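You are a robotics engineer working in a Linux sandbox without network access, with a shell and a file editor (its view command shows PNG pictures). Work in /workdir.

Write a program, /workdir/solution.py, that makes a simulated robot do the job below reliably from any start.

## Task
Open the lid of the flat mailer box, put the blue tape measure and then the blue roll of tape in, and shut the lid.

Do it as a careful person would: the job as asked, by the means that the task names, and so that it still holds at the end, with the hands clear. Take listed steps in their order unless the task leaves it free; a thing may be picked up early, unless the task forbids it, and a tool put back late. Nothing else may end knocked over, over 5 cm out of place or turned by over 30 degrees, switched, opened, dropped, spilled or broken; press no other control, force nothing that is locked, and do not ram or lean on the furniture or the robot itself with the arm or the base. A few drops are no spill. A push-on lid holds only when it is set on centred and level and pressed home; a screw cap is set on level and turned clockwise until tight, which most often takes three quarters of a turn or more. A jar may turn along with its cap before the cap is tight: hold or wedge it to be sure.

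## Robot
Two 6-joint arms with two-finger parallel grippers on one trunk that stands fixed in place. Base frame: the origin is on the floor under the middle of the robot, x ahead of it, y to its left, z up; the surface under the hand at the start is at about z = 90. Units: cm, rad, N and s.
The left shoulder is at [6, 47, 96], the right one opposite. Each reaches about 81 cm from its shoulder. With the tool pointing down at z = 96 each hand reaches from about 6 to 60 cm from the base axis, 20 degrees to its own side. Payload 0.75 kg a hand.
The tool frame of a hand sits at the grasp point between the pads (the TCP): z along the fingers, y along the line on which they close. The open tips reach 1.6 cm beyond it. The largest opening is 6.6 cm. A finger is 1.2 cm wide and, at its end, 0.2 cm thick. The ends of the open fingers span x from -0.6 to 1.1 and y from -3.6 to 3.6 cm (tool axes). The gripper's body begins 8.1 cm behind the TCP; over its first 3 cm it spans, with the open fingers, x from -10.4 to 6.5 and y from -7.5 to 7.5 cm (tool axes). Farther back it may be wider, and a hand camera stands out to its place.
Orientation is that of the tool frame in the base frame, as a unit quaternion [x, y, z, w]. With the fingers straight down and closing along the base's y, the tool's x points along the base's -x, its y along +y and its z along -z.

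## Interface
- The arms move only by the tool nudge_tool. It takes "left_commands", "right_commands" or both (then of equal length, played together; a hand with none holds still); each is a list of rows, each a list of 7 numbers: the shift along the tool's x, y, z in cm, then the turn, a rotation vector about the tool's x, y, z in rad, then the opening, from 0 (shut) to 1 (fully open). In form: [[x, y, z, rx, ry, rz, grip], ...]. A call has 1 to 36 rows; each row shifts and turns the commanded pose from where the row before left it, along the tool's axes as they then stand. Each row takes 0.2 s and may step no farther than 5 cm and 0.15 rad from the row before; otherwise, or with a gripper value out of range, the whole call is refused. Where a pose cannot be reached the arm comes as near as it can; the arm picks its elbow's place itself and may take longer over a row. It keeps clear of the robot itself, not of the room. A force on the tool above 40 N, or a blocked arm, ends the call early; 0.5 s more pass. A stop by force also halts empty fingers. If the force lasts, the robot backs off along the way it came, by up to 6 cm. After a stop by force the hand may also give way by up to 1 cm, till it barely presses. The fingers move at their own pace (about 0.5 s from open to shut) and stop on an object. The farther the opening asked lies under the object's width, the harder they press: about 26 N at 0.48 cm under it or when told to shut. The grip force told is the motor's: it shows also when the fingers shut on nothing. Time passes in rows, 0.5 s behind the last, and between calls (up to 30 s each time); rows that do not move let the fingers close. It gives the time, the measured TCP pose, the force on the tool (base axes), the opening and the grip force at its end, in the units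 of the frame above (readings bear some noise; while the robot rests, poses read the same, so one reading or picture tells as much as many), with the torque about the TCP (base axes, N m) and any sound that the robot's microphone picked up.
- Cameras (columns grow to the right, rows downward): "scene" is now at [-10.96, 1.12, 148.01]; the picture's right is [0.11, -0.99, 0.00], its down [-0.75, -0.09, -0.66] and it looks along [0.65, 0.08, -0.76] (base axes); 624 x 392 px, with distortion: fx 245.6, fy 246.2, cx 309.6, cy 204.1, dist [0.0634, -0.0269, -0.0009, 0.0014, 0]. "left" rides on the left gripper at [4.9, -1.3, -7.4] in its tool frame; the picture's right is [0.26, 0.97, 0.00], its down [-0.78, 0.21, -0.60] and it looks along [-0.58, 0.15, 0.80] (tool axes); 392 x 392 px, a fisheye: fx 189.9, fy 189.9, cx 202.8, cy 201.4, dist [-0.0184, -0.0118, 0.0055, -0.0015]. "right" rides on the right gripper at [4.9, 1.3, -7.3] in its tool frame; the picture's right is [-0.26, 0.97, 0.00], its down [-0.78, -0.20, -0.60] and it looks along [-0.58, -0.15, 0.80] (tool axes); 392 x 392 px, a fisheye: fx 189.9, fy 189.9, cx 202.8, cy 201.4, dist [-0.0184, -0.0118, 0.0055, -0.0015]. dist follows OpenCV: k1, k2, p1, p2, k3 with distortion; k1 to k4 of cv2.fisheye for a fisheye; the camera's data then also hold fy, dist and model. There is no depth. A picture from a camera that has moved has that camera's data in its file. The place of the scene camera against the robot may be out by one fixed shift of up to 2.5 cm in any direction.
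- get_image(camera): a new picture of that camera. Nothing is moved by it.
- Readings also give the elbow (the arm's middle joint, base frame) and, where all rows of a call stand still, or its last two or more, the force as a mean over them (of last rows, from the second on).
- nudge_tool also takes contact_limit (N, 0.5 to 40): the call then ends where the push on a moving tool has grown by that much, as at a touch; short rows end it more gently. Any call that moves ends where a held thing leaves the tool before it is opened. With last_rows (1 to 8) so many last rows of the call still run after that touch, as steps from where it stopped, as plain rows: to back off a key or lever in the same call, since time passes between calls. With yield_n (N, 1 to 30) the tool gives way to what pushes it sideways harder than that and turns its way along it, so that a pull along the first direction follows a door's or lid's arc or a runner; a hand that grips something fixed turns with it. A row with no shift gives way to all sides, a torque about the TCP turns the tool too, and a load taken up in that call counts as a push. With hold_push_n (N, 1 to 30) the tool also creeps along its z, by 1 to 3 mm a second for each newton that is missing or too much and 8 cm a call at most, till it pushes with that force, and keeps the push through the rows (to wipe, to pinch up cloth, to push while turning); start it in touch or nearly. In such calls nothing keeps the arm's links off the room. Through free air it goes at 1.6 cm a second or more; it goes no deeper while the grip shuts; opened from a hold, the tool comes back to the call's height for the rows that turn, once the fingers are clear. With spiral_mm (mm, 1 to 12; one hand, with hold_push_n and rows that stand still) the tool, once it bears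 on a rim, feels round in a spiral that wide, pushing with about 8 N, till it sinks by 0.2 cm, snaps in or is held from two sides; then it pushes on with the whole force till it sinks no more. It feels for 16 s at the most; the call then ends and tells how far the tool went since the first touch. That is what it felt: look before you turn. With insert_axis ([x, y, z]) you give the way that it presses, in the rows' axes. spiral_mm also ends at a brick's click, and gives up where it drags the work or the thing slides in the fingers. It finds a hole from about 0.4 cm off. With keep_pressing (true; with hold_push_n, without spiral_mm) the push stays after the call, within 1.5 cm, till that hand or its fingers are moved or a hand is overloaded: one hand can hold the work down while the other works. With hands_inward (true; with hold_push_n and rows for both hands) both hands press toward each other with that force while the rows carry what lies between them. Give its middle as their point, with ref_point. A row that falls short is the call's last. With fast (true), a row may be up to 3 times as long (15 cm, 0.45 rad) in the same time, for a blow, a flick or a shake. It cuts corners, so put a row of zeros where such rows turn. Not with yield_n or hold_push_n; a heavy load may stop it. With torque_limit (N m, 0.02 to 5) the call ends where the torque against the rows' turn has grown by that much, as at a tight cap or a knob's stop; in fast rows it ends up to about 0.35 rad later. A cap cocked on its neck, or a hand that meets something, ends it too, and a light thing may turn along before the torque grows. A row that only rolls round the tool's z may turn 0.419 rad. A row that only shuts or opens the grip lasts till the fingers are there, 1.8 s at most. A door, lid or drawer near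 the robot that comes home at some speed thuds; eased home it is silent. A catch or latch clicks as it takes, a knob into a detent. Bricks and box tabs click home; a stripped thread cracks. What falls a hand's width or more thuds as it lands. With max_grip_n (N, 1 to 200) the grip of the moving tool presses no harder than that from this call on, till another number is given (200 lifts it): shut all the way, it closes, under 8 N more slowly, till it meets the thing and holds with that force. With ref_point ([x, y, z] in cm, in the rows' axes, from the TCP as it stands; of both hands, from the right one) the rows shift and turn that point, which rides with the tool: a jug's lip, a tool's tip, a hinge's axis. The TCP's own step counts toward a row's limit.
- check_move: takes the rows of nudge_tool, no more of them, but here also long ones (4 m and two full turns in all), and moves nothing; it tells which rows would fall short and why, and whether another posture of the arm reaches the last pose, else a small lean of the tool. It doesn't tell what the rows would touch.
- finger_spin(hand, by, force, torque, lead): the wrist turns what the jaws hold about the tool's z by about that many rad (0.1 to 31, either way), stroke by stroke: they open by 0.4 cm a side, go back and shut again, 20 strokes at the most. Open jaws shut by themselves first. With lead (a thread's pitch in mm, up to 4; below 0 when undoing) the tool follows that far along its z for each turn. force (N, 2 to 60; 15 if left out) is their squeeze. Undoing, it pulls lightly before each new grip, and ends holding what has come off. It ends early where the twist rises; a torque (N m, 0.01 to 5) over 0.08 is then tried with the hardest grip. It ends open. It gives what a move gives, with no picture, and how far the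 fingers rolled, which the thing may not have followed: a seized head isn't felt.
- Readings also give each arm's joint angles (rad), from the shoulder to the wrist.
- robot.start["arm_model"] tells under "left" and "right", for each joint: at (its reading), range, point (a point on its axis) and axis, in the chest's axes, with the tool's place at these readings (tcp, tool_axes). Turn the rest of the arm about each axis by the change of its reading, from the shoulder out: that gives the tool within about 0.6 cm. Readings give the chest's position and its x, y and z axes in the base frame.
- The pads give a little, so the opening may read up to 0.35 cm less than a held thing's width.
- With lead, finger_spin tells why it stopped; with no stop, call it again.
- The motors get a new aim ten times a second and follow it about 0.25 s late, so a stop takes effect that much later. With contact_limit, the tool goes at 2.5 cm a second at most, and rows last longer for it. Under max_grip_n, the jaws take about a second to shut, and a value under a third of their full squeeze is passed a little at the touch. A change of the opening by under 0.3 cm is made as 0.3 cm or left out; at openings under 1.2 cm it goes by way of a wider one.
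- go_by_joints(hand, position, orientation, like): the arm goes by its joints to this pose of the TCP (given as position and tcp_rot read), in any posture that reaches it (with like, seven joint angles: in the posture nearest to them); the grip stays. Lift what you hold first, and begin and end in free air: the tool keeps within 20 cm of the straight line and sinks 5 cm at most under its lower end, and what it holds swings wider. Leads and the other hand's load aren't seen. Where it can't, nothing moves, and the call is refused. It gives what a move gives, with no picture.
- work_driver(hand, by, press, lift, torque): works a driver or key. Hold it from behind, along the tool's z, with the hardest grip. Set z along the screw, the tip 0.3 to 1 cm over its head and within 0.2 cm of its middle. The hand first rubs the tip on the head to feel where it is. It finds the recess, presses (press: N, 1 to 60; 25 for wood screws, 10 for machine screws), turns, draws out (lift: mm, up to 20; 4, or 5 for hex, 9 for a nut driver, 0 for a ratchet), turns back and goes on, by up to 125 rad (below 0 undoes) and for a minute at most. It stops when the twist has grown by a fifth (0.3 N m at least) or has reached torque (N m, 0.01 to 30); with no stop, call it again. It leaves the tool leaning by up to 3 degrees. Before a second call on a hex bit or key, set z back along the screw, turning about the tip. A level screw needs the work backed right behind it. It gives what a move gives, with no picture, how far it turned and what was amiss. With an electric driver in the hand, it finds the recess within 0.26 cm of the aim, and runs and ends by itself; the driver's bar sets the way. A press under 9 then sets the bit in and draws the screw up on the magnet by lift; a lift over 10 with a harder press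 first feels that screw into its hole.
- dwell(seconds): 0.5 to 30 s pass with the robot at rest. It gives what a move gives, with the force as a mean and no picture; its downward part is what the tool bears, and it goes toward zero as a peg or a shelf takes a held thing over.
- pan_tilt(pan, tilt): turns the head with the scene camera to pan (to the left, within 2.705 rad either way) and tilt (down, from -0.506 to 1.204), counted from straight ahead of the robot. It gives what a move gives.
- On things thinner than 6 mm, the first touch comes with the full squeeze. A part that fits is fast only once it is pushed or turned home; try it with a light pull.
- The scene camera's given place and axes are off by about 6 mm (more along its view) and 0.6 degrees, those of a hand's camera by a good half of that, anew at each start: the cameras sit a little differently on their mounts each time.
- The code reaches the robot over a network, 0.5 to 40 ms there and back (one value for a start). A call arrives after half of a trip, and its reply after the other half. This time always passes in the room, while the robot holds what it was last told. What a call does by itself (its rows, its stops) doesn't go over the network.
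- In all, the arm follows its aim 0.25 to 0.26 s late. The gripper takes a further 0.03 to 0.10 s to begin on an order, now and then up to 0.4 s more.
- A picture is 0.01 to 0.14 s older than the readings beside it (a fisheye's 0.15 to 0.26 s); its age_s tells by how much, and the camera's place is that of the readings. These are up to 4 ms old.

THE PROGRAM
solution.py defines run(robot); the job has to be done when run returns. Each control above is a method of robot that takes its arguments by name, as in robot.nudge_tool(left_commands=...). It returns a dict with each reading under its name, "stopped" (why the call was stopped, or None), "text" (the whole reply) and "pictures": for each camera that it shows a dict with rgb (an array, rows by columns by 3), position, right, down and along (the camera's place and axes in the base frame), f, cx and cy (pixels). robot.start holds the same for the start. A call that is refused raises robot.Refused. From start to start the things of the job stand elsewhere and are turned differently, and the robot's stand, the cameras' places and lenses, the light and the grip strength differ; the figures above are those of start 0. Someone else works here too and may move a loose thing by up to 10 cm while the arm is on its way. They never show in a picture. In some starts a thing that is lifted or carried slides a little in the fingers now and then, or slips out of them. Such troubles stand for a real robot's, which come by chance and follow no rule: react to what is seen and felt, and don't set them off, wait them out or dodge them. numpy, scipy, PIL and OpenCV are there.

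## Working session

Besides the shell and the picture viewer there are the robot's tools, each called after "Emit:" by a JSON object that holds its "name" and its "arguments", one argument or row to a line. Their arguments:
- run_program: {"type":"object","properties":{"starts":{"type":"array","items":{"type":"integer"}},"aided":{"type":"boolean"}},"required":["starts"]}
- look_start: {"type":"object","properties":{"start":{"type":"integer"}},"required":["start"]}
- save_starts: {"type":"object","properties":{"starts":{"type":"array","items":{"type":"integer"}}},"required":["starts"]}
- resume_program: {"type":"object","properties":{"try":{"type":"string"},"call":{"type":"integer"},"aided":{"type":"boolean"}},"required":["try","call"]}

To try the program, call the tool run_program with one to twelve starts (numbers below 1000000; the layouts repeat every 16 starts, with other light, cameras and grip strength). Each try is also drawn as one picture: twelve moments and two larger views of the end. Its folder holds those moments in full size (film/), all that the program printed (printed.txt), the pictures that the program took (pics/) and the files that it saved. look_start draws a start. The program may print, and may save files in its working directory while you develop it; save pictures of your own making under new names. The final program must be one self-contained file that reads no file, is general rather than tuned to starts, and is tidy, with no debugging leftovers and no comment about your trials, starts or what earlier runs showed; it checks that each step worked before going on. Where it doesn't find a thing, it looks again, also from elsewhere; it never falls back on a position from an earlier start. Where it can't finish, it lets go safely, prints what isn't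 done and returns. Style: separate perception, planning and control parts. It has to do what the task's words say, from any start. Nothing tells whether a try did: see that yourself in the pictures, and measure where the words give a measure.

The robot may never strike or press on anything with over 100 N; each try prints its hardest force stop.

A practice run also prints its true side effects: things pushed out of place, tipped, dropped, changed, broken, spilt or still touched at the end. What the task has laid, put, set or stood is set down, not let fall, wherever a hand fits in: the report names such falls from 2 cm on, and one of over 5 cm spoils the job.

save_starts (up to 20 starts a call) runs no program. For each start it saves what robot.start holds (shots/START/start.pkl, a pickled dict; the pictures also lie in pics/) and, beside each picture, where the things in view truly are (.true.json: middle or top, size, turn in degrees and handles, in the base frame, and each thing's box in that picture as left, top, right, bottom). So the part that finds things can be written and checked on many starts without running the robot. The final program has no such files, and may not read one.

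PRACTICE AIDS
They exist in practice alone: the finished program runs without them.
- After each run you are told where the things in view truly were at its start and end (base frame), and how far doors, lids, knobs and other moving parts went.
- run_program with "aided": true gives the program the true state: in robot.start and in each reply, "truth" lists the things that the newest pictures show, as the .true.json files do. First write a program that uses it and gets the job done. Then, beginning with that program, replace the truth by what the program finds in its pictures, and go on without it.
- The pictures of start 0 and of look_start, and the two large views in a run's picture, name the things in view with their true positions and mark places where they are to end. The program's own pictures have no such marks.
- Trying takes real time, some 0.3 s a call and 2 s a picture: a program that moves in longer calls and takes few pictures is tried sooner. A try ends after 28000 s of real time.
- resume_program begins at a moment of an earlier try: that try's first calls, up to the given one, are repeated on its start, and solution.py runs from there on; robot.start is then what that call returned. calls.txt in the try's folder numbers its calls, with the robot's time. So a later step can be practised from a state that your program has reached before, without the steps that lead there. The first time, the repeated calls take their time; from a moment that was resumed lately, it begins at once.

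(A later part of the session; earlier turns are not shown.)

```bash
cd /workdir && cat src/d_plan.py src/e_control.py
```

```text
# ======================================================================================
# Planning
# ======================================================================================

ARM_RADIUS = 4.0
NO_WAY = 1000.0


def shortfall(value, wanted):
    """Cost of having less of a margin than wanted: 0 when there is enough, 1 when there is none."""
    return np.maximum(1 - value / wanted, 0) ** 2


class Arm:
    """Elbow-up inverse kinematics of one arm, to judge poses by."""

    def __init__(self, side, start):
        model = start["arm_model"][side]
        points = np.array(model["point"]) + start["chest position"]
        self.shoulder = points[1]
        upper, fore = points[3] - points[1], points[5] - points[3]
        self.upper, self.fore = length(upper), length(fore)
        self.hand = length(np.array(model["tcp"]) - model["point"][5])
        self.limits = np.array(model["range"])[[1, 3, 4, 5, 6]]
        self.shoulder_zero = model["at"][1] + np.arctan2(upper[2], upper[0])
        self.elbow_zero = model["at"][3] - np.arccos(dot(unit(upper), unit(fore)))

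    def posture(self, poses):
        """Elbow, wrist, and the angles of the five joints after the first."""
        pointing = poses[..., :3, 2]
        wrist = origin(poses) - self.hand * pointing
        span = wrist - self.shoulder
        outward = unit(span * (1, 1, 0))
        reach = length(span)
        cosine = (self.upper ** 2 + reach ** 2 - self.fore ** 2) / (2 * self.upper * reach)
        rise = np.arcsin(span[..., 2] / reach) + np.arccos(np.clip(cosine, -1, 1))
        upper = outward * np.cos(rise)[..., None] + Z * np.sin(rise)[..., None]
        elbow = self.shoulder + self.upper * upper
        fore = unit(wrist - elbow)
        elbow_axis, wrist_axis = np.cross(Z, outward), unit(np.cross(fore, pointing))

        def angle_about(axis, a, b):
            return np.arctan2(dot(np.cross(a, b), axis), dot(a, b))

        joints = np.stack([self.shoulder_zero - rise, self.elbow_zero + angle_about(elbow_axis, upper, fore),
                           angle_about(fore, elbow_axis, wrist_axis), angle_about(wrist_axis, fore, pointing),
                           angle_about(pointing, wrist_axis, poses[..., :3, 1])], -1)
        return elbow, wrist, joints

    def strain(self, poses):
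        """Cost of poses near the end of the reach, a joint's limit or a singular posture."""
        _, wrist, joints = self.posture(poses)
        span = wrist - self.shoulder
        to_limit = np.minimum(joints - self.limits[:, 0], self.limits[:, 1] - joints)
        margins = np.stack([(self.upper + self.fore - 0.6 - length(span)) / 3.0,
                            (length(span[..., :2]) - 9) / 10.0,
                            (span[..., 0] + 3) / 8.0,
                            (joints[..., 3] - 0.25) / 0.35,
                            (to_limit[..., [0, 1, 3]].min(-1) - 0.04) / 0.2,
                            (to_limit[..., [2, 4]].min(-1) - 0.2) / 0.6], -1)
        return 3 * shortfall(margins, 1).sum(-1) + NO_WAY * (margins.min(-1) < 0)

    def link_points(self, poses):
        """Points along the forearm and the upper arm."""
        elbow, wrist, _ = self.posture(poses)
        steps = np.linspace(0, 1, 6)[:, None]
        return np.concatenate([wrist[..., None, :] + steps * (elbow - wrist)[..., None, :],
                               elbow[..., None, :] + steps[1:4] * (self.shoulder - elbow)[..., None, :]], -2)


@dataclass
class Room:
    """What a hand has to keep clear of: known blocks, and other clutter (anything with a distance)."""
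    blocks: list
    clutter: object

    def distance(self, points):
        return np.min([solid.distance(points) for solid in self.blocks + [self.clutter]], 0)

    def clearance(self, poses, balls):
        return (self.distance(transform(poses, balls[:, :3])) - balls[:, 3]).min(-1)

    def rate(self, arm, poses, balls):
        """The arm's strain at each pose, and the clearance of the arm and of these balls round the tool."""
        strain, clearance = arm.strain(poses), np.full(len(poses), 4.0)
        fit = strain < NO_WAY
        if fit.any():
            links = arm.link_points(poses[fit])
            link_room = np.minimum(self.distance(links), links[..., 2] - BENCH_Z).min(-1) - ARM_RADIUS
            clearance[fit] = np.min([self.clearance(poses[fit], balls), link_room, over_bench(poses[fit], BODY_BALLS)], 0)
        return strain, clearance

    def cost(self, arm, poses, balls):
        strain, clearance = self.rate(arm, poses, balls)
        return strain + crowding(clearance)


def over_bench(poses, balls):
    return (transform(poses, balls[:, :3])[..., 2] - balls[:, 3]).min(-1) - BENCH_Z


def crowding(clearance):
    return 2 * shortfall(clearance, 4.0) + 20 * shortfall(clearance, 1.8)


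def between(start, end, long_way=False):
    """Poses on a straight line; the lean from straight down and the yaw change evenly along it."""
    def lean_and_yaw(pose):
        pointing = pose[:3, 2]
        lean = unit(np.cross(-Z, pointing)) * np.arccos(np.clip(-pointing[2], -1, 1))
        level = twist(-lean) @ pose @ DOWN
        return lean, np.arctan2(level[1, 0], level[0, 0])

    (lean0, yaw0), (lean1, yaw1) = lean_and_yaw(start), lean_and_yaw(end)
    swing = wrap(yaw1 - yaw0)
    if long_way:
        swing -= np.sign(swing) * 2 * np.pi
    way = origin(end) - origin(start)
    count = int(max(length(way) / 1.5, (abs(swing) + length(lean1 - lean0)) / 0.1)) + 1
    part = np.arange(1, count + 1) / count
    return (shift(*(origin(start) + part[:, None] * way).T) @ twist(lean0 + part[:, None] * (lean1 - lean0))
            @ turn(Z, yaw0 + part * swing) @ DOWN)


def bowed(route, by):
    """The route, bent sideways by that much in its middle."""
    sideways = unit(np.cross(Z, origin(route[-1]) - origin(route[0])))
    return shift(*np.outer(sideways, by * np.sin(np.linspace(0, np.pi, len(route))))) @ route


def best_heights(arm, room, route, balls, keep_low=False):
    """The cheapest way to follow a route while going up and down as needed, and its cost.

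    The arm sags on its way, so every cm of clearance counts, up to five or so.
    """
    ends = route[[0, -1], 2, 3]
    levels = np.unique(np.append(np.arange(ends.min(), BENCH_Z + 35), ends))
    first, last = np.searchsorted(levels, ends)
    poses = shift(z=levels - route[:, 2, 3:]) @ route[:, None]
    strain, clearance = room.rate(arm, poses.reshape(-1, 4, 4), balls)
    margin, height_cost = (0.7, 0.04) if keep_low else (0, 0)
    clearance = np.minimum(clearance - margin, over_bench(poses, balls).ravel() + margin)
    costs = (0.03 + 0.5 * strain + 0.1 * np.exp(np.minimum((4 - clearance) / 0.8, 7))).reshape(len(route), -1)
    costs += height_cost * (levels - levels[0])
    total, trail = np.where(np.arange(len(levels)) == first, 0, np.inf), []
    for cost in costs:
        summed = np.cumsum(cost) - cost / 2
        ways = total + np.abs(summed[:, None] - summed) + (cost[:, None] + cost) / 2
        trail.append(ways.argmin(1))
        total = ways.min(1)
    path, level = [], last
    for column, entries in zip(poses[::-1], trail[::-1]):
        path += [column[k] for k in dict.fromkeys((level, entries[level]))]
        level = entries[level]
    return total[last], np.array(path[::-1])


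def fall_risk(room, route, load):
    """Cost of carrying a load far, above other things, or near the bench's edge."""
    below = transform(route, load[:, :3]) * (1, 1, 0) + (BENCH_Z + 2) * Z
    to_things, to_edge = room.distance(below).min(-1), below[..., 0].min(-1) - BENCH_FRONT
    return np.sum(shortfall(to_things, 7.0) + 8 * shortfall(to_edge, 12.0)) + 0.1 * length(np.diff(origin(route), axis=0)).sum()


def plan_travel(arm, room, start, goal, balls, load=None):
    """A free path from start to goal: straight, with the wrist going either way round, or by a point aside.

    A load (balls in the tool frame) is carried low, and round other things rather than over them.
    """
    routes = [np.array([start, *between(start, goal, long_way)]) for long_way in (False, True)]
    for x, y in itertools.product((27, 36), (14, 28, 42)):
        aside = shift(x, np.sign(arm.shoulder[1]) * y, BENCH_Z + 20) @ DOWN
        routes.append(np.array([start, *between(start, aside), *between(aside, goal)]))
    if load is not None:
        routes += [bowed(route, by) for route in routes[:2] for by in (-12, -8, -4, 4, 8, 12)]

    def rated(route):
        if load is None:
            return best_heights(arm, room, route, balls)
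        cost, path = best_heights(arm, room, route, np.vstack([balls, load]), keep_low=True)
        return cost + fall_risk(room, route, load), path

    cost, path = min(map(rated, routes), key=lambda way: way[0])
    if cost > NO_WAY:
        raise Trouble("there is no free way for the arm")
    return path[1:]


# ---- the lid ----

FORK_DEPTH, FORK_STANDOFF, SAG = 3.2, 6.5, 0.6


def fork_pose(box, lid_angle, flip, radius, pitch, slant):
    """Tool pose with the lid's edge midway between the open fingers, at this radius from the hinge.

    pitch tips the fingers out of the lid's plane, slant turns them within it. The pose is a little high,
    as the fingers hang lower than they are read, and the upper one must not press on the lid.
    """
    tip = TIP_REACH * np.cos(slant)
    inward = FORK_DEPTH - tip * np.cos(pitch) + FULL_OPENING / 2 * np.abs(np.sin(pitch))
    above = tip * np.sin(pitch) - FORK_DEPTH * np.tan(pitch) / 2
    return (shift(z=SAG) @ box.lid_pose(lid_angle) @ shift(radius, HALF_LENGTH - inward, above)
            @ turn(X, pitch) @ turn(Z, slant) @ turn(X, np.pi / 2) @ turn(Z, flip))


def backed_off(pose):
    return pose @ shift(z=-FORK_STANDOFF)


@dataclass
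class Swing:
    """How the fork stands on the lid at each angle of a swing."""
    angles: np.ndarray
    flip: float
    stands: np.ndarray    # radius, pitch and slant

    def poses(self, box, angles):
        order = np.argsort(self.angles)
        stand = [np.interp(angles, self.angles[order], values) for values in self.stands[order].T]
        return fork_pose(box, angles, self.flip, *stand)


def plan_swing(arm, room, box, end_angle, leave_at_end):
    """The cheapest way to fork the lid where it is and to swing it to end_angle.

    The nearer the fork is to the hinge, the more it drags the box along.
    """
    angles = np.linspace(box.lid, end_angle, int(abs(end_angle - box.lid) / (13 * DEG)) + 2)
    radius, pitch, slant = grid((15.5, 18, 20.5, 23), np.arange(-30, 36, 7.2) * DEG, np.arange(-40, 51, 10) * DEG)
    stands = np.column_stack([radius, pitch, slant])
    change = length((stands[:, None] - stands) / (20, 1, 1))
    change = np.where(change < 13 * DEG, 10 * change ** 2, NO_WAY)
    stand_cost = 0.006 * (23 - radius) ** 2 + 2 * pitch ** 2 + 0.5 * slant ** 2
    balls = hand_balls(FULL_OPENING)

    def costs(flip, angle):
        poses = fork_pose(box, angle, flip, radius, pitch, slant)
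        lid = replace(box, lid=angle).lid_block(half_thickness=2.0)
        body_room = (lid.distance(transform(poses, BODY_BALLS[:, :3])) - BODY_BALLS[:, 3]).min(-1)
        cost = room.cost(arm, poses, balls) + crowding(body_room + 1) + stand_cost
        if angle == angles[0] or (angle == angles[-1] and leave_at_end):
            return 2 * cost + room.cost(arm, backed_off(poses), balls)
        return cost

    def cheapest(flip):
        total, trail = costs(flip, angles[0]), []
        for angle in angles[1:]:
            trail.append(np.argmin(total + change, 1))
            total = costs(flip, angle) + np.min(total + change, 1)
        picks = [total.argmin()]
        for back in reversed(trail):
            picks.insert(0, back[picks[0]])
        return total.min(), Swing(angles, flip, stands[picks])

    cost, swing = min(map(cheapest, (0, np.pi)), key=lambda way: way[0])
    if cost >= NO_WAY:
        raise Trouble("the lid is out of reach")
    return swing


# ---- places to show the hand and to look from ----

def leaning(points, heading, lean):
    """Tool poses that point down and forward along the heading, with the hand's camera at the back."""
    return shift(*np.moveaxis(points, -1, 0)) @ turn(Z, heading) @ turn(Y, -lean) @ DOWN


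def heading_from(arm, points):
    outward = points - arm.shoulder
    return np.arctan2(outward[..., 1], outward[..., 0])


def plan_show(arm, room, box, eye):
    """Poses over the shut lid in which the eye sees both fingertips against it; one for each of some places."""
    x, y, skew, lean = grid(np.arange(-10, 11, 4.0), np.arange(-16, 17, 4.0), np.arange(-30, 61, 15) * DEG, LEANS)
    on_lid = transform(box.pose(), np.column_stack([x, y, np.full(len(x), WALL_HEIGHT)]))
    sight = unit(eye - on_lid)
    points = on_lid + sight * 7.5 / sight[:, 2:]
    poses = leaning(points, heading_from(arm, points) + skew, lean)
    body = transform(poses, BODY_BALLS[:, :3]) - points[:, None]
    in_line = length(np.cross(body, sight[:, None])) - BODY_BALLS[:, 3]
    cost = (room.cost(arm, poses, hand_balls(FULL_OPENING)) + 10 * shortfall(in_line.min(1), 3.0)
            + 3 * dot(poses[:, :3, 1], sight) ** 2 + 3 * dot(poses[:, :3, 2], sight) ** 2
            + 4 * shortfall(box.depth_inside(on_lid), 9.0))
    best = [np.argmin(cost + NO_WAY * (y != row)) for row in np.unique(y)]
    return [poses[index] for index in sorted(best, key=cost.item)[:3] if cost[index] < NO_WAY]


def plan_look(arm, room, point):
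    """A pose from which the hand's camera looks down at a point on the bench, or None."""
    back, height, skew, lean = grid((0, 4, 8), (16, 20, 24), np.arange(-60, 61, 20) * DEG, LEANS[:4])
    heading = heading_from(arm, point) + skew
    ahead = np.column_stack([np.cos(heading), np.sin(heading), 0 * heading])
    above = point * (1, 1, 0) + (BENCH_Z + height)[:, None] * Z
    poses = leaning(above - (back + 18 * np.tan(lean))[:, None] * ahead, heading, lean)
    cost = (room.cost(arm, poses, hand_balls(FULL_OPENING)) + lean_cost(lean)
            + 0.1 * np.abs(back - 4) + 0.05 * height + 0.3 * skew ** 2)
    return poses[cost.argmin()] if cost.min() < 20 else None


def search_points(box):
    """Places to look at for a thing that is missing: in the box, and round about beside it."""
    return [np.array([box.x + ahead, box.y + aside, BENCH_Z]) for aside in (32, 10, -10, 48) for ahead in (-6, 8)]


# ---- the things ----

LEANS = np.array([0, 10, 20, 28, 36, 44]) * DEG
HOVER, OVER, BESIDE, AROUND, GRIPPING = range(5)


def grip_pose(shape, yaw, along, lean):
    """Tool pose in a thing's frame; the hand leans back about the line on which the fingers close."""
    height = shape.tip_height + 0.6 * np.cos(lean) + TIP_HALF_WIDTH * np.abs(np.sin(lean))
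    return (shift(y=shape.grip_middle) @ turn(Z, yaw) @ shift(along, 0, height) @ turn(Y, -lean) @ DOWN
            @ shift(-PAD_MIDDLE, 0, 0.6 - TIP_REACH))


def grip_stations(shape, yaw, along, lean):
    """The tool's poses on its way to a grip: HOVER, just OVER the thing, down BESIDE it, AROUND it, GRIPPING."""
    gripping, short = (grip_pose(shape, yaw, along - back, lean) for back in (0, shape.run_in))
    over = shift(z=shape.height - shape.tip_height + 1.3) @ short
    return np.array([shift(z=1.5) @ over @ shift(z=-3.5), over, shift(z=0.6) @ short, shift(z=0.6) @ gripping, gripping])


def lean_cost(lean):
    return 4 * lean ** 2


def release_opening(shape):
    return min(shape.width + 2.0, FULL_OPENING)


def load_balls(shape, in_thing):
    """Balls in the tool frame that cover a held thing."""
    points = shape.hull[::2] - unit(shape.hull[::2] - shape.hull.mean(0)) * 0.8
    return np.column_stack([to_local(in_thing, points), np.ones(len(points))])


def worst_cost(arm, room, pose_sets, balls):
    """For alternatives that each pass through one pose of each set, the cost of their worst pose."""
    cost = room.cost(arm, pose_sets[0], balls)
    for poses in pose_sets[1:]:
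        fit = cost < NO_WAY
        cost[fit] = np.maximum(cost[fit], room.cost(arm, poses[fit], balls))
    return cost


@dataclass
class Grip:
    stations: np.ndarray
    opening: float
    cost: float

    @property
    def in_thing(self):
        return self.stations[GRIPPING]


def plan_grip(arm, room, thing, lean):
    shape = thing.shape
    yaw, along = grid(shape.grip_yaws, shape.grip_shifts)
    stations = grip_stations(shape, yaw, along, lean)
    poses = thing.pose() @ stations
    wrist_roll = arm.posture(poses[GRIPPING])[2][:, 4]
    grips = []
    for opening in shape.openings:
        cost = (worst_cost(arm, room, [*poses, shift(z=5) @ poses[GRIPPING]], hand_balls(opening))
                + np.abs(along - shape.grip_shifts[0]) + (FULL_OPENING - opening) + 0.2 * wrist_roll ** 2 + lean_cost(lean))
        grips.append(Grip(stations[:, cost.argmin()], opening, cost.min()))
    return min(grips, key=lambda grip: grip.cost)


def plan_lift(arm, room, start, balls):
    """Poses that lift a held thing, and take it a little away from whatever stands close beside it."""
    aside = np.column_stack(grid(np.arange(-3, 4.0), np.arange(-3, 4.0)))
    stages = [shift(*(part * aside).T, 1.5 + part) @ start for part in (0.2, 0.5, 1)]
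    cost = sum(room.cost(arm, poses, balls) for poses in stages) + 0.1 * length(aside)
    return [shift(z=1.5) @ start, stages[-1][cost.argmin()]]


def drop_options(arm, room, box, shape, in_thing, count):
    """Good poses in the box for a thing that is held so, and their costs."""
    balls = hand_balls(release_opening(shape))
    held_heading = np.arctan2(-in_thing[0, 1], in_thing[1, 1])

    def rate(options, rises):
        across, along, skew = options.T
        spots = transform(box.pose(), np.column_stack([across, along, np.full(len(along), CARD)]))
        places = shift(*spots.T) @ turn(Z, heading_from(arm, spots) + skew - held_heading)
        cost = worst_cost(arm, room, [shift(z=rise) @ places @ in_thing for rise in rises], balls)
        gap = room.distance(transform(places, shape.hull[::2])).min(-1)
        return places, cost + crowding(1.3 * gap) + 0.3 * skew ** 2 + 6 * shortfall(HALF_LENGTH - along, 12.0)

    options = np.column_stack(grid(np.arange(-10, 10.1, 2.0), np.arange(-16, 14.1, 2.0), np.arange(-45, 46, 15) * DEG))
    options = options[np.argsort(rate(options, [0])[1])[:count]]
    steps = np.column_stack(grid((-0.7, 0, 0.7), (-0.7, 0, 0.7), np.array([-5, 0, 5]) * DEG))
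    places, cost = rate((options[:, None] + steps).reshape(-1, 3), [0, 5, 10])
    best = cost.reshape(count, -1).argmin(1) + len(steps) * np.arange(count)
    return places[best], cost[best]


def hindrance(arm, room, box, later_shape):
    """A function that tells how much harder a thing's place in the box makes it to put in a later one."""
    balls = np.vstack([hand_balls(FULL_OPENING), (0, 0, 0, later_shape.width / 2 - 0.5)])
    tools, costs = [], []
    for lean in LEANS:
        in_thing = grip_pose(later_shape, 0, 0, lean)
        places, cost = drop_options(arm, room, box, later_shape, in_thing, 40)
        tools.append(places @ in_thing)
        costs.append(cost + lean_cost(lean))
    costs = np.concatenate(costs)
    best = np.argsort(costs)[:150]
    centres = transform(np.concatenate(tools)[best], balls[:, :3])

    def extra_cost(block):
        return np.min(costs[best] + crowding((block.distance(centres) - balls[:, 3]).min(-1))) - costs.min()

    return extra_cost


def plan_drop(arm, room, box, shape, in_thing, extra_cost=None):
    """The best pose in the box for a thing that is held so, and its cost."""
    places, cost = drop_options(arm, room, box, shape, in_thing, 90 if extra_cost else 20)
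    if extra_cost:
        cost += [extra_cost(Block(place, shape.hull.min(0), shape.hull.max(0))) for place in places]
    return places[cost.argmin()], cost.min()


def plan_transfer(arm, room, box, thing, extra_cost):
    """A grip that suits both the place where the thing is and a place in the box."""
    grips = [plan_grip(arm, room, thing, lean) for lean in LEANS]
    costs = [grip.cost + plan_drop(arm, room, box, thing.shape, grip.in_thing, extra_cost)[1] for grip in grips]
    if min(costs) >= NO_WAY:
        raise Trouble(f"the {thing.shape.name} cannot be reached and brought into the box")
    return grips[int(np.argmin(costs))]


# ======================================================================================
# Control
# ======================================================================================

MAX_ROWS = 36
GRIP_FORCE = 22.0


class Link:
    """The robot together with its latest readings."""

    def __init__(self, robot):
        self.robot = robot
        self.start = robot.start
        self.readings = dict(robot.start)

    def call(self, control, **arguments):
        try:
            reply = getattr(self.robot, control)(**arguments)
        except self.robot.Refused as refusal:
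            raise Trouble(f"{control} was refused: {refusal}") from refusal
        self.readings.update(reply)
        return reply

    def picture(self, camera):
        return self.call("get_image", camera=camera)["pictures"][camera]


class Hand:
    """Moves one hand along poses given in the base frame."""

    def __init__(self, link, side):
        self.link, self.side = link, side
        self.arm = Arm(side, link.start)
        self.home = self.aim = self.pose()
        self.trim = np.zeros(3)
        self.opening = FULL_OPENING

    def reading(self, name):
        return np.array(self.link.readings[f"{self.side}_{name}"])

    def pose(self):
        pose = shift(*self.reading("position"))
        pose[:3, :3] = Rotation.from_quat(self.reading("tcp_rot")).as_matrix()
        return pose

    def width(self):
        return float(self.reading("width"))

    def balls(self):
        """Balls that cover the hand and the arm where they are now."""
        pose = self.pose()
        joints = [origin(pose @ shift(z=-self.arm.hand)), self.reading("elbow"), self.arm.shoulder]
        links = np.vstack([np.linspace(a, b, 10) for a, b in zip(joints, joints[1:])])
        arm_balls = np.column_stack([links, np.full(len(links), ARM_RADIUS)])
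        return np.vstack([placed_balls(pose, hand_balls(self.width())), arm_balls])

    def play(self, rows, **options):
        commands = [[*map(float, row), self.opening / FULL_OPENING] for row in rows]
        return self.link.call("nudge_tool", **{f"{self.side}_commands": commands}, **options)

    def follow(self, path, step=2.5, **options):
        """Goes through the poses at up to step cm a row. Returns why it was stopped, or None."""
        rows, aims = [], []
        aim = self.aim
        for pose in shift(*self.trim) @ np.reshape(path, (-1, 4, 4)):
            change = np.linalg.inv(aim) @ pose
            spin = rotation_vector(change)
            count = int(max(length(origin(change)) / step, length(spin) / 0.13)) + 1
            for k in range(count):
                move = twist(-spin * k / count)[:3, :3] @ origin(change) / count
                rows.append([*move, *spin / count])
                aim = aim @ shift(*move) @ twist(spin / count)
                aims.append(aim)
        for first in range(0, len(rows), MAX_ROWS):
            batch = rows[first:first + MAX_ROWS]
            reply = self.play(batch, **options)
            self.aim = aims[first + len(batch) - 1]
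            why = reply["stopped"] or ("out of reach" if "out of reach" in reply["text"] else None)
            if why:
                self.aim, self.trim = self.pose(), np.zeros(3)
                return why
        return None

    def move(self, path, **options):
        why = self.follow(path, **options)
        if why:
            raise Trouble(f"the {self.side} hand was stopped: {why}")

    def goal(self):
        """Where the hand was last told to be."""
        return shift(*-self.trim) @ self.aim

    def rise(self, by):
        self.move(shift(z=by) @ self.goal(), step=1.2)

    def travel(self, room, goal, load=None):
        """Goes to the goal by a free way; load are the balls round a thing in the hand."""
        if np.allclose(goal, self.goal(), atol=0.01):
            return
        path = plan_travel(self.arm, room, self.goal(), goal, hand_balls(max(self.width(), self.opening)), load)
        self.trim = np.zeros(3)
        self.move(path)

    def settle(self, goal, tolerance=0.3, weights=(1, 1, 1)):
        """Goes to a goal nearby and takes out what the soft joints leave of the way."""
        self.move(goal, step=1.5)
        for _ in range(3):
            error = (origin(goal) - origin(self.pose())) * weights
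            if length(error) < tolerance:
                break
            self.trim = np.clip(self.trim + 0.8 * error, -2, 2)
            self.move(goal, step=1.5)

    def lower(self, goal):
        """Goes down till it meets something, and returns whether it got to the goal. A first stop may be mere friction."""
        return any(self.follow(goal, step=0.4, contact_limit=limit) is None for limit in (15, 22))

    def touch_down(self, goal):
        """Lowers a held thing till the hand no longer follows; in the force reading, friction hides so light a touch."""
        self.follow(shift(z=0.9) @ goal, step=0.4)
        for rise in (0.2, -0.5, -1.2, -1.9):
            height = self.pose()[2, 3]
            if self.follow(shift(z=rise) @ goal, step=0.4) or height - self.pose()[2, 3] < 0.25:
                return

    def set_fingers(self, opening, **options):
        self.opening = opening
        self.play([np.zeros(6)], **options)

    def holds(self, shape):
        return self.opening == 0 and abs(self.width() - shape.width) < 0.9
```

```bash
cd /workdir && cat src/f_job.py; cat dev/log.py dev/mishap.py
```

```text
# ======================================================================================
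# The job
# ======================================================================================

ORDER = (MEASURE.name, ROLL.name)
HEAD_POSES = ((0.0, 0.8), (0.4, 0.8), (-0.4, 0.8), (0.0, 1.05))
LID_HELD, LID_OPEN, LID_SHUT = 107 * DEG, 85 * DEG, 4 * DEG
OUT_OF_THE_WAY = shift(20, -88, 113) @ turn(Z, -70 * DEG) @ DOWN


class Watch:
    """Takes the pictures, and keeps up to date what is known of the bench."""

    def __init__(self, link, hands):
        self.link, self.hands = link, hands
        self.offset, self.wood = np.zeros(3), {}
        self.box = self.overview = self.clutter = None
        self.things, self.in_overview, self.packed = {}, [], set()

    def wanted(self):
        return [name for name in ORDER if name not in self.packed]

    def view(self, camera):
        picture = self.link.picture(camera)
        if camera not in self.wood:
            self.wood[camera] = wood_colour(picture["rgb"])
        return View(picture, self.wood[camera], self.offset if camera == "scene" else 0)

    def scene_view(self):
        view = self.view("scene")
        for hand in self.hands:
            view.hide(hand.balls())
        return view

    def hand_view(self, hand):
        self.link.call("dwell", seconds=0.5)
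        view = self.view(hand.side)
        view.hide(placed_balls(hand.pose(), finger_balls(hand.width())))
        view.cover([self.things[name] for name in self.packed])
        return view

    def turn_head(self, pan, tilt):
        self.link.call("pan_tilt", pan=pan, tilt=tilt)

    def find_box(self):
        for head_pose in HEAD_POSES:
            self.turn_head(*head_pose)
            box = find_shut_box(self.scene_view())
            if box:
                self.offset[2] += BENCH_Z - box.z
                self.box = replace(box, z=BENCH_Z)
                return
        raise Trouble("the box is not to be seen")

    def calibrate(self, hand):
        """Corrects the scene camera's place by the fingertips that are shown to it. Returns whether it saw them."""
        error = camera_error(self.view("scene"), hand.pose(), hand.width())
        if error is not None:
            self.offset -= error
            self.box = replace(self.box, x=self.box.x - error[0], y=self.box.y - error[1])
        return error is not None

    def follow_box(self):
        for _ in range(2):
            box = track_box(self.scene_view(), self.box)
            if box:
                self.box = box
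                return box
        raise Trouble("lost sight of the box")

    def survey(self):
        """Looks over the bench for the things that are still to pack, and for what else stands there."""
        view = self.overview = self.scene_view()
        self.things = {name: self.things[name] for name in self.packed}
        view.cover(self.things.values(), margin=5)
        self.in_overview = [sighting.thing for sighting in find_things(view, self.wanted()).values()]
        self.note(self.in_overview)

    def note(self, things):
        self.things.update({thing.shape.name: thing for thing in things})
        self.clutter = Clutter(clutter_heights(self.overview, self.box, [*self.in_overview, *self.things.values()]))

    def look_round(self, hand):
        """Notes the wanted things that the hand's camera shows."""
        self.note([sighting.thing for sighting in find_things(self.hand_view(hand), self.wanted()).values()])

    def look_closely(self, hand, expected, any_yaw=True):
        """The thing as the hand's camera shows it, where it is expected or elsewhere."""
        name = expected.shape.name
        view = self.hand_view(hand)
        sightings = [fit_thing(view, expected, any_yaw), find_things(view, self.wanted()).get(name)]
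        likely = [sighting for sighting in sightings if sighting and sighting.likely()]
        if not likely:
            raise Trouble(f"the {name} is not where it was")
        thing = max(likely, key=lambda sighting: sighting.score * (1.3 if sighting.thing.is_near(expected) else 1)).thing
        self.note([thing])
        return thing

    def room(self, without=None, lid=True):
        """What is in a hand's way. Card behind the box looks like the bench, so that place is kept clear of anyway."""
        box = self.box
        blocks = box.wall_blocks() + [box.flap_block()] + ([box.lid_block()] if lid else [])
        blocks.append(Block(shift(box.x, box.y, BENCH_Z), (20, -30, 0), (100, 25, 20)))
        return Room(blocks + [thing.block() for name, thing in self.things.items() if name != without], self.clutter)


class LidWork:
    """Opens and shuts the lid with the hand that is next to the box's open end."""

    def __init__(self, watch, hand, keeps_hold):
        self.watch, self.hand, self.keeps_hold = watch, hand, keeps_hold
        self.swing = None
        self.angle = 0.0

    def fork(self, end_angle, leave_at_end):
        """Slides the open fingers round the lid's edge."""
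        watch, hand = self.watch, self.hand
        watch.follow_box()
        for _ in range(3):
            box = watch.box
            swing = plan_swing(hand.arm, watch.room(lid=False), box, end_angle, leave_at_end)
            hand.travel(watch.room(), backed_off(swing.poses(box, box.lid)))
            if watch.follow_box().is_near(box):
                self.swing, self.angle = swing, watch.box.lid
                hand.settle(backed_off(self.fork_pose()), 0.5)
                hand.settle(self.fork_pose(), 0.5)
                return
        raise Trouble("the box does not stay where it is")

    def fork_pose(self):
        return self.swing.poses(self.watch.box, self.angle)

    def swing_to(self, end_angle):
        """Takes the lid along in stages, and follows the box if it slides."""
        angles = np.linspace(self.angle, end_angle, int(abs(end_angle - self.angle) / (3.5 * DEG)) + 2)[1:]
        for stage in np.array_split(angles, len(angles) // 9 + 1):
            self.hand.move(self.swing.poses(self.watch.box, stage))
            self.angle = stage[-1]
            if abs(self.watch.follow_box().lid - self.angle) > 25 * DEG:
                raise Trouble("the lid did not come along")

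    def leave(self):
        if self.swing:
            self.swing = None
            self.hand.move(backed_off(self.hand.goal()), step=1.5)

    def bring_to(self, end_angle, leave_at_end, is_there):
        for _ in range(3):
            try:
                if not self.swing:
                    self.fork(end_angle, leave_at_end)
                self.swing_to(end_angle)
                if leave_at_end:
                    self.leave()
                if is_there(self.watch.follow_box().lid):
                    return
            except Trouble as trouble:
                print(f"Trying the lid again: {trouble}.")
            self.leave()
        raise Trouble("the lid does not stay where it is put")

    def open(self):
        self.bring_to(LID_HELD if self.keeps_hold else LID_STOP, not self.keeps_hold, lambda angle: angle > LID_OPEN)

    def shut(self):
        self.bring_to(0.0, True, lambda angle: angle < LID_SHUT)


class Packing:
    """Takes things from the bench and sets them down in the open box."""

    def __init__(self, watch, hand):
        self.watch, self.hand = watch, hand
        self.has_slipped = False

    def pack(self, name):
        """A thing that slips out is taken up again and set down, even if it has landed in the box."""
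        for _ in range(8):
            try:
                thing = self.locate(name)
                if self.has_slipped or not self.watch.box.holds(thing):
                    self.has_slipped = False
                    thing = self.transfer(name)
                if self.watch.box.holds(thing):
                    self.watch.packed.add(name)
                    return
            except Trouble as trouble:
                print(f"Trying the {name} again: {trouble}.")
                self.withdraw()
        raise Trouble(f"the {name} could not be put in")

    def locate(self, name):
        """Looks for a thing with the scene camera, then from above with the hand's."""
        watch, hand = self.watch, self.hand
        last_places = [watch.things[name].middle()] if name in watch.things else []
        last_places.append(origin(hand.pose()))
        hand.travel(watch.room(), hand.home)
        watch.follow_box()
        watch.survey()
        for point in last_places + search_points(watch.box):
            if name in watch.things:
                break
            pose = plan_look(hand.arm, watch.room(), point)
            if pose is not None:
                hand.travel(watch.room(), pose)
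                watch.look_round(hand)
        if name not in watch.things:
            raise Trouble(f"the {name} is not to be seen")
        return watch.things[name]

    def transfer(self, name):
        """Brings a thing into the box, and returns it as it is seen afterwards."""
        watch, hand = self.watch, self.hand
        room = watch.room(without=name)
        extra_cost = hindrance(hand.arm, room, watch.box, ROLL) if name != ROLL.name else None
        grip = self.reach_for(name, extra_cost)
        thing = watch.things[name]
        self.grasp(thing, grip)
        try:
            place = self.set_down_in_box(thing.shape, grip, extra_cost)
        except Trouble:
            self.has_slipped = not hand.holds(thing.shape)
            if not self.has_slipped:
                self.set_down(thing.shape, grip, thing.pose())
            raise
        hand.set_fingers(release_opening(thing.shape))
        hand.rise(10)
        return watch.look_closely(hand, Thing.at(thing.shape, place))

    def reach_for(self, name, extra_cost):
        """Brings the open fingers down beside a thing, with two looks at it on the way. Returns the grip."""
        watch, hand = self.watch, self.hand
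        for _ in range(4):
            planned = watch.things[name]
            grip = plan_transfer(hand.arm, watch.room(without=name), watch.box, planned, extra_cost)
            hand.opening = grip.opening
            hand.travel(watch.room(), planned.pose() @ grip.stations[HOVER])
            thing = watch.look_closely(hand, planned)
            if thing.is_near(planned):
                hand.settle(thing.pose() @ grip.stations[OVER], 0.4)
                thing = watch.look_closely(hand, thing, any_yaw=False)
            if thing.is_near(planned):
                hand.settle(thing.pose() @ grip.stations[OVER], 0.25)
                if not hand.lower(thing.pose() @ grip.stations[BESIDE]):
                    raise Trouble("the fingers met something on their way down")
                return grip
        raise Trouble(f"the {name} does not stay where it is")

    def grasp(self, thing, grip):
        hand, stations = self.hand, thing.pose() @ grip.stations
        if thing.shape.run_in:
            hand.settle(stations[BESIDE], 0.4)
            hand.move(stations[AROUND], step=0.75)
        hand.settle(stations[GRIPPING], 0.25)
        hand.set_fingers(0, max_grip_n=GRIP_FORCE)
        if not hand.holds(thing.shape):
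            raise Trouble(f"the fingers closed to {hand.width():.1f} cm")

    def set_down_in_box(self, shape, grip, extra_cost):
        """Returns the place. If the hand comes to rest too high, it looks at the box again and tries once more."""
        watch, hand = self.watch, self.hand
        for _ in range(2):
            watch.follow_box()
            place, _ = plan_drop(hand.arm, watch.room(without=shape.name), watch.box, shape, grip.in_thing, extra_cost)
            if self.set_down(shape, grip, place) < 1.6:
                break
        return place

    def set_down(self, shape, grip, place):
        """Carries the held thing to a place and lowers it. Returns how far above it the hand came to rest."""
        hand, goal = self.hand, place @ grip.in_thing
        room, load = self.watch.room(without=shape.name), load_balls(shape, grip.in_thing)
        hand.move(plan_lift(hand.arm, room, hand.goal(), np.vstack([hand_balls(shape.width), load])), step=1.2)
        hand.travel(room, shift(z=3) @ goal, load)
        hand.settle(shift(z=3) @ goal, 0.4, weights=(1, 1, 0))
        hand.touch_down(goal)
        if not hand.holds(shape):
            raise Trouble(f"the {shape.name} is no longer in the fingers")
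        return hand.pose()[2, 3] - goal[2, 3]

    def withdraw(self):
        """Opens the fingers and takes the hand straight up, clear of the things."""
        self.hand.set_fingers(FULL_OPENING)
        self.hand.follow(shift(z=max(BENCH_Z + 13 - self.hand.pose()[2, 3], 0)) @ self.hand.goal(), step=1.2)


class Job:
    def __init__(self, robot):
        link = Link(robot)
        self.left, self.right = Hand(link, "left"), Hand(link, "right")
        self.watch = Watch(link, (self.left, self.right))
        self.packing = Packing(self.watch, self.left)
        self.lid = None

    def steps(self):
        return [("find the box", self.prepare), ("open the lid", lambda: self.lid.open()),
                *[(f"put the {name} in", lambda name=name: self.packing.pack(name)) for name in ORDER],
                ("shut the lid", self.shut)]

    def prepare(self):
        """Finds the box, squares the scene camera with the hands and shares out the work."""
        watch, left = self.watch, self.left
        watch.find_box()
        watch.survey()
        for pose in plan_show(left.arm, watch.room(), watch.box, watch.overview.eye):
            left.travel(watch.room(), pose)
            if watch.calibrate(left):
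                break
        else:
            raise Trouble("the scene camera does not show the fingertips")
        left.travel(watch.room(), left.home)
        watch.follow_box()
        watch.survey()
        if np.cos(watch.box.heading) > 0:
            self.right.move(between(self.right.goal(), OUT_OF_THE_WAY))
            self.lid = LidWork(watch, left, keeps_hold=False)
        else:
            self.lid = LidWork(watch, self.right, keeps_hold=True)

    def shut(self):
        self.left.set_fingers(FULL_OPENING)
        self.left.travel(self.watch.room(), self.left.home)
        self.lid.shut()

    def stand_clear(self):
        """Lowers the lid if a hand still keeps it up, and takes the hands away."""
        if self.lid and self.lid.swing:
            self.shut()
        if self.lid:
            for hand in (self.left, self.lid.hand):
                hand.travel(self.watch.room(), hand.home)


def run(robot):
    job = Job(robot)
    steps = job.steps()
    try:
        while steps:
            steps[0][1]()
            steps.pop(0)
        print("Done: both things are in the box, and its lid is shut.")
    except Trouble as trouble:
        print(f"Stopped, as {trouble}. Not done: {', '.join(name for name, _ in steps)}.")
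    try:
        job.stand_clear()
    except Trouble as trouble:
        print(f"The hands stay where they are, as {trouble}.")


# ---------------- development logging ----------------
import pickle, time, traceback
np.set_printoptions(precision=1, suppress=True, linewidth=200)
_T, _SHOTS, _LOG, _TAG = {}, [], [], ['']
def _log(*a): _LOG.append(' '.join(str(x) for x in a))
def _tb():
    b = _T['white-lined mailer box']; return np.array([*b['centre'][:2], b['yaw'] - 90, _T['white-lined mailer box lid']['now']])
def _tt(name): return _T.get({'tape measure': 'tape measure', 'roll of tape': 'insulating tape roll'}[name])
_call = Link.call
def call(self, control, **a):
    r = _call(self, control, **a); self.n = getattr(self, 'n', 0) + 1
    for t in r.get('truth', []): _T[t['name']] = t
    if control == 'get_image':
        cam = a['camera']
        _SHOTS.append(dict(tag=_TAG[0], n=self.n, cam=cam, pic=r['pictures'][cam], truth=dict(_T), seen=[t['name'] for t in r.get('truth', [])], offset=_W[0].offset.copy(), box=_W[0].box and vars(_W[0].box).copy(),
            things={k: (SHAPES.index(v.shape), v.x, v.y, v.yaw, v.z) for k, v in _W[0].things.items()}, packed=set(_W[0].packed),
            readings={k: v for k, v in self.readings.items() if k not in ('pictures', 'truth', 'text', 'arm_model')}))
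    if r.get('stopped'): _log('  #%d STOP' % self.n, r['stopped'][:330], a.get('contact_limit', ''))
    return r
Link.call = call
_W = []
_init = Watch.__init__
def init(self, *a): _init(self, *a); _W.append(self)
Watch.__init__ = init
def _wrap(cls, name, after):
    f = getattr(cls, name)
    def g(self, *a, **k):
        _TAG[0] = name
        r = f(self, *a, **k); after(self, a, r); return r
    setattr(cls, name, g)
def _boxline(w):
    b = w.box; e = np.array([b.x, b.y, b.heading / DEG, b.lid / DEG]); s = str(e)
    if _T:
        d = e - _tb(); d[2] = (d[2] + 180) % 360 - 180; s += ' err %s' % d
    return s
def _thingline(t):
    s = '%s%s %s' % (t.shape.name[:4], 'L' if t.shape is MEASURE_LYING else '', np.array([t.x, t.y, t.z, t.yaw / DEG]))
    u = _tt(t.shape.name) if _T else None
    if u: s += ' err %s' % np.array([t.x - u['centre'][0], t.y - u['centre'][1], t.z - u['foot_top_z'][0], 0 if t.shape is ROLL else (t.yaw / DEG - u['yaw'] + 90) % 180 - 90])
    return s
def _n(): return '#%d s%d' % (_W[0].link.n, len(_SHOTS) - 1)
_wrap(Watch, 'find_box', lambda w, a, r: _log(_n(), 'find_box', _boxline(w), 'offset', w.offset))
_wrap(Watch, 'calibrate', lambda w, a, r: _log(_n(), 'calibrate', r, _boxline(w), 'offset', w.offset))
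_wrap(Watch, 'follow_box', lambda w, a, r: _log(_n(), 'box', _boxline(w)))
_wrap(Watch, 'survey', lambda w, a, r: _log(_n(), 'survey', *[_thingline(t) for t in w.in_overview]))
_wrap(Watch, 'look_round', lambda w, a, r: _log(_n(), 'round', *[_thingline(t) for t in w.things.values()]))
_wrap(Watch, 'look_closely', lambda w, a, r: _log(_n(), 'close', _thingline(r), 'hand', origin(a[0].pose())))
_wrap(Hand, 'lower', lambda h, a, r: _log(_n(), 'lower', r, origin(h.pose()) - origin(a[0]), h.reading('force')))
_wrap(Hand, 'touch_down', lambda h, a, r: _log(_n(), 'touch_down', origin(h.pose()) - origin(a[0]), 'aim', origin(h.goal()) - origin(a[0]), h.reading('force')))
_wrap(Hand, 'set_fingers', lambda h, a, r: _log(_n(), 'fingers', a[0], h.width(), 'at', origin(h.pose()), 'lean %.0f' % (np.arccos(-h.pose()[2, 2]) / DEG)))
_wrap(LidWork, 'fork', lambda l, a, r: _log(_n(), 'forked', l.hand.side, l.swing.flip, *(l.swing.stands / (1, DEG, DEG)).T.round().astype(int)))
_run = run
def run(robot):
    t0 = time.process_time()
    try: _run(robot)
    finally:
        open('log.txt', 'w').write('\n'.join(_LOG) + '\ncpu %.0f\n' % (time.process_time() - t0))
        pickle.dump(dict(start=robot.start, shots=_SHOTS), open('shots.pkl', 'wb'))

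# ---------------- deliberate mishaps (practice only) ----------------
import os
_MODE = int(os.getcwd().split('start')[-1]) // 16
_done = set()
_sd = Packing.set_down
def set_down(self, shape, grip, place):
    hand = self.hand
    if shape.name not in _done:
        _done.add(shape.name)
        if _MODE % 2 == 0 and shape is MEASURE:
            hand.rise(2.5); foot = hand.goal() @ np.linalg.inv(grip.in_thing)
            ways = [foot @ shift(z=1.5) @ turn(X, s * np.linspace(0, 42, 7) * DEG) @ shift(z=-1.5) @ grip.in_thing for s in (-1, 1)]
            hand.move(min(ways, key=lambda w: self.watch.room(without=shape.name).cost(hand.arm, w, hand_balls(6.6)).max()))
            hand.set_fingers(6.6); hand.rise(8); _log('MISHAP tipped'); raise Trouble('tipped on purpose')
        if _MODE % 2 == 1:
            goal = place @ grip.in_thing; hand.rise(2.5)
            hand.travel(self.watch.room(without=shape.name), shift(z=8) @ goal, load_balls(shape, grip.in_thing))
            hand.set_fingers(6.6); _log('MISHAP dropped'); raise Trouble('dropped on purpose')
    return _sd(self, shape, grip, place)
Packing.set_down = set_down
```

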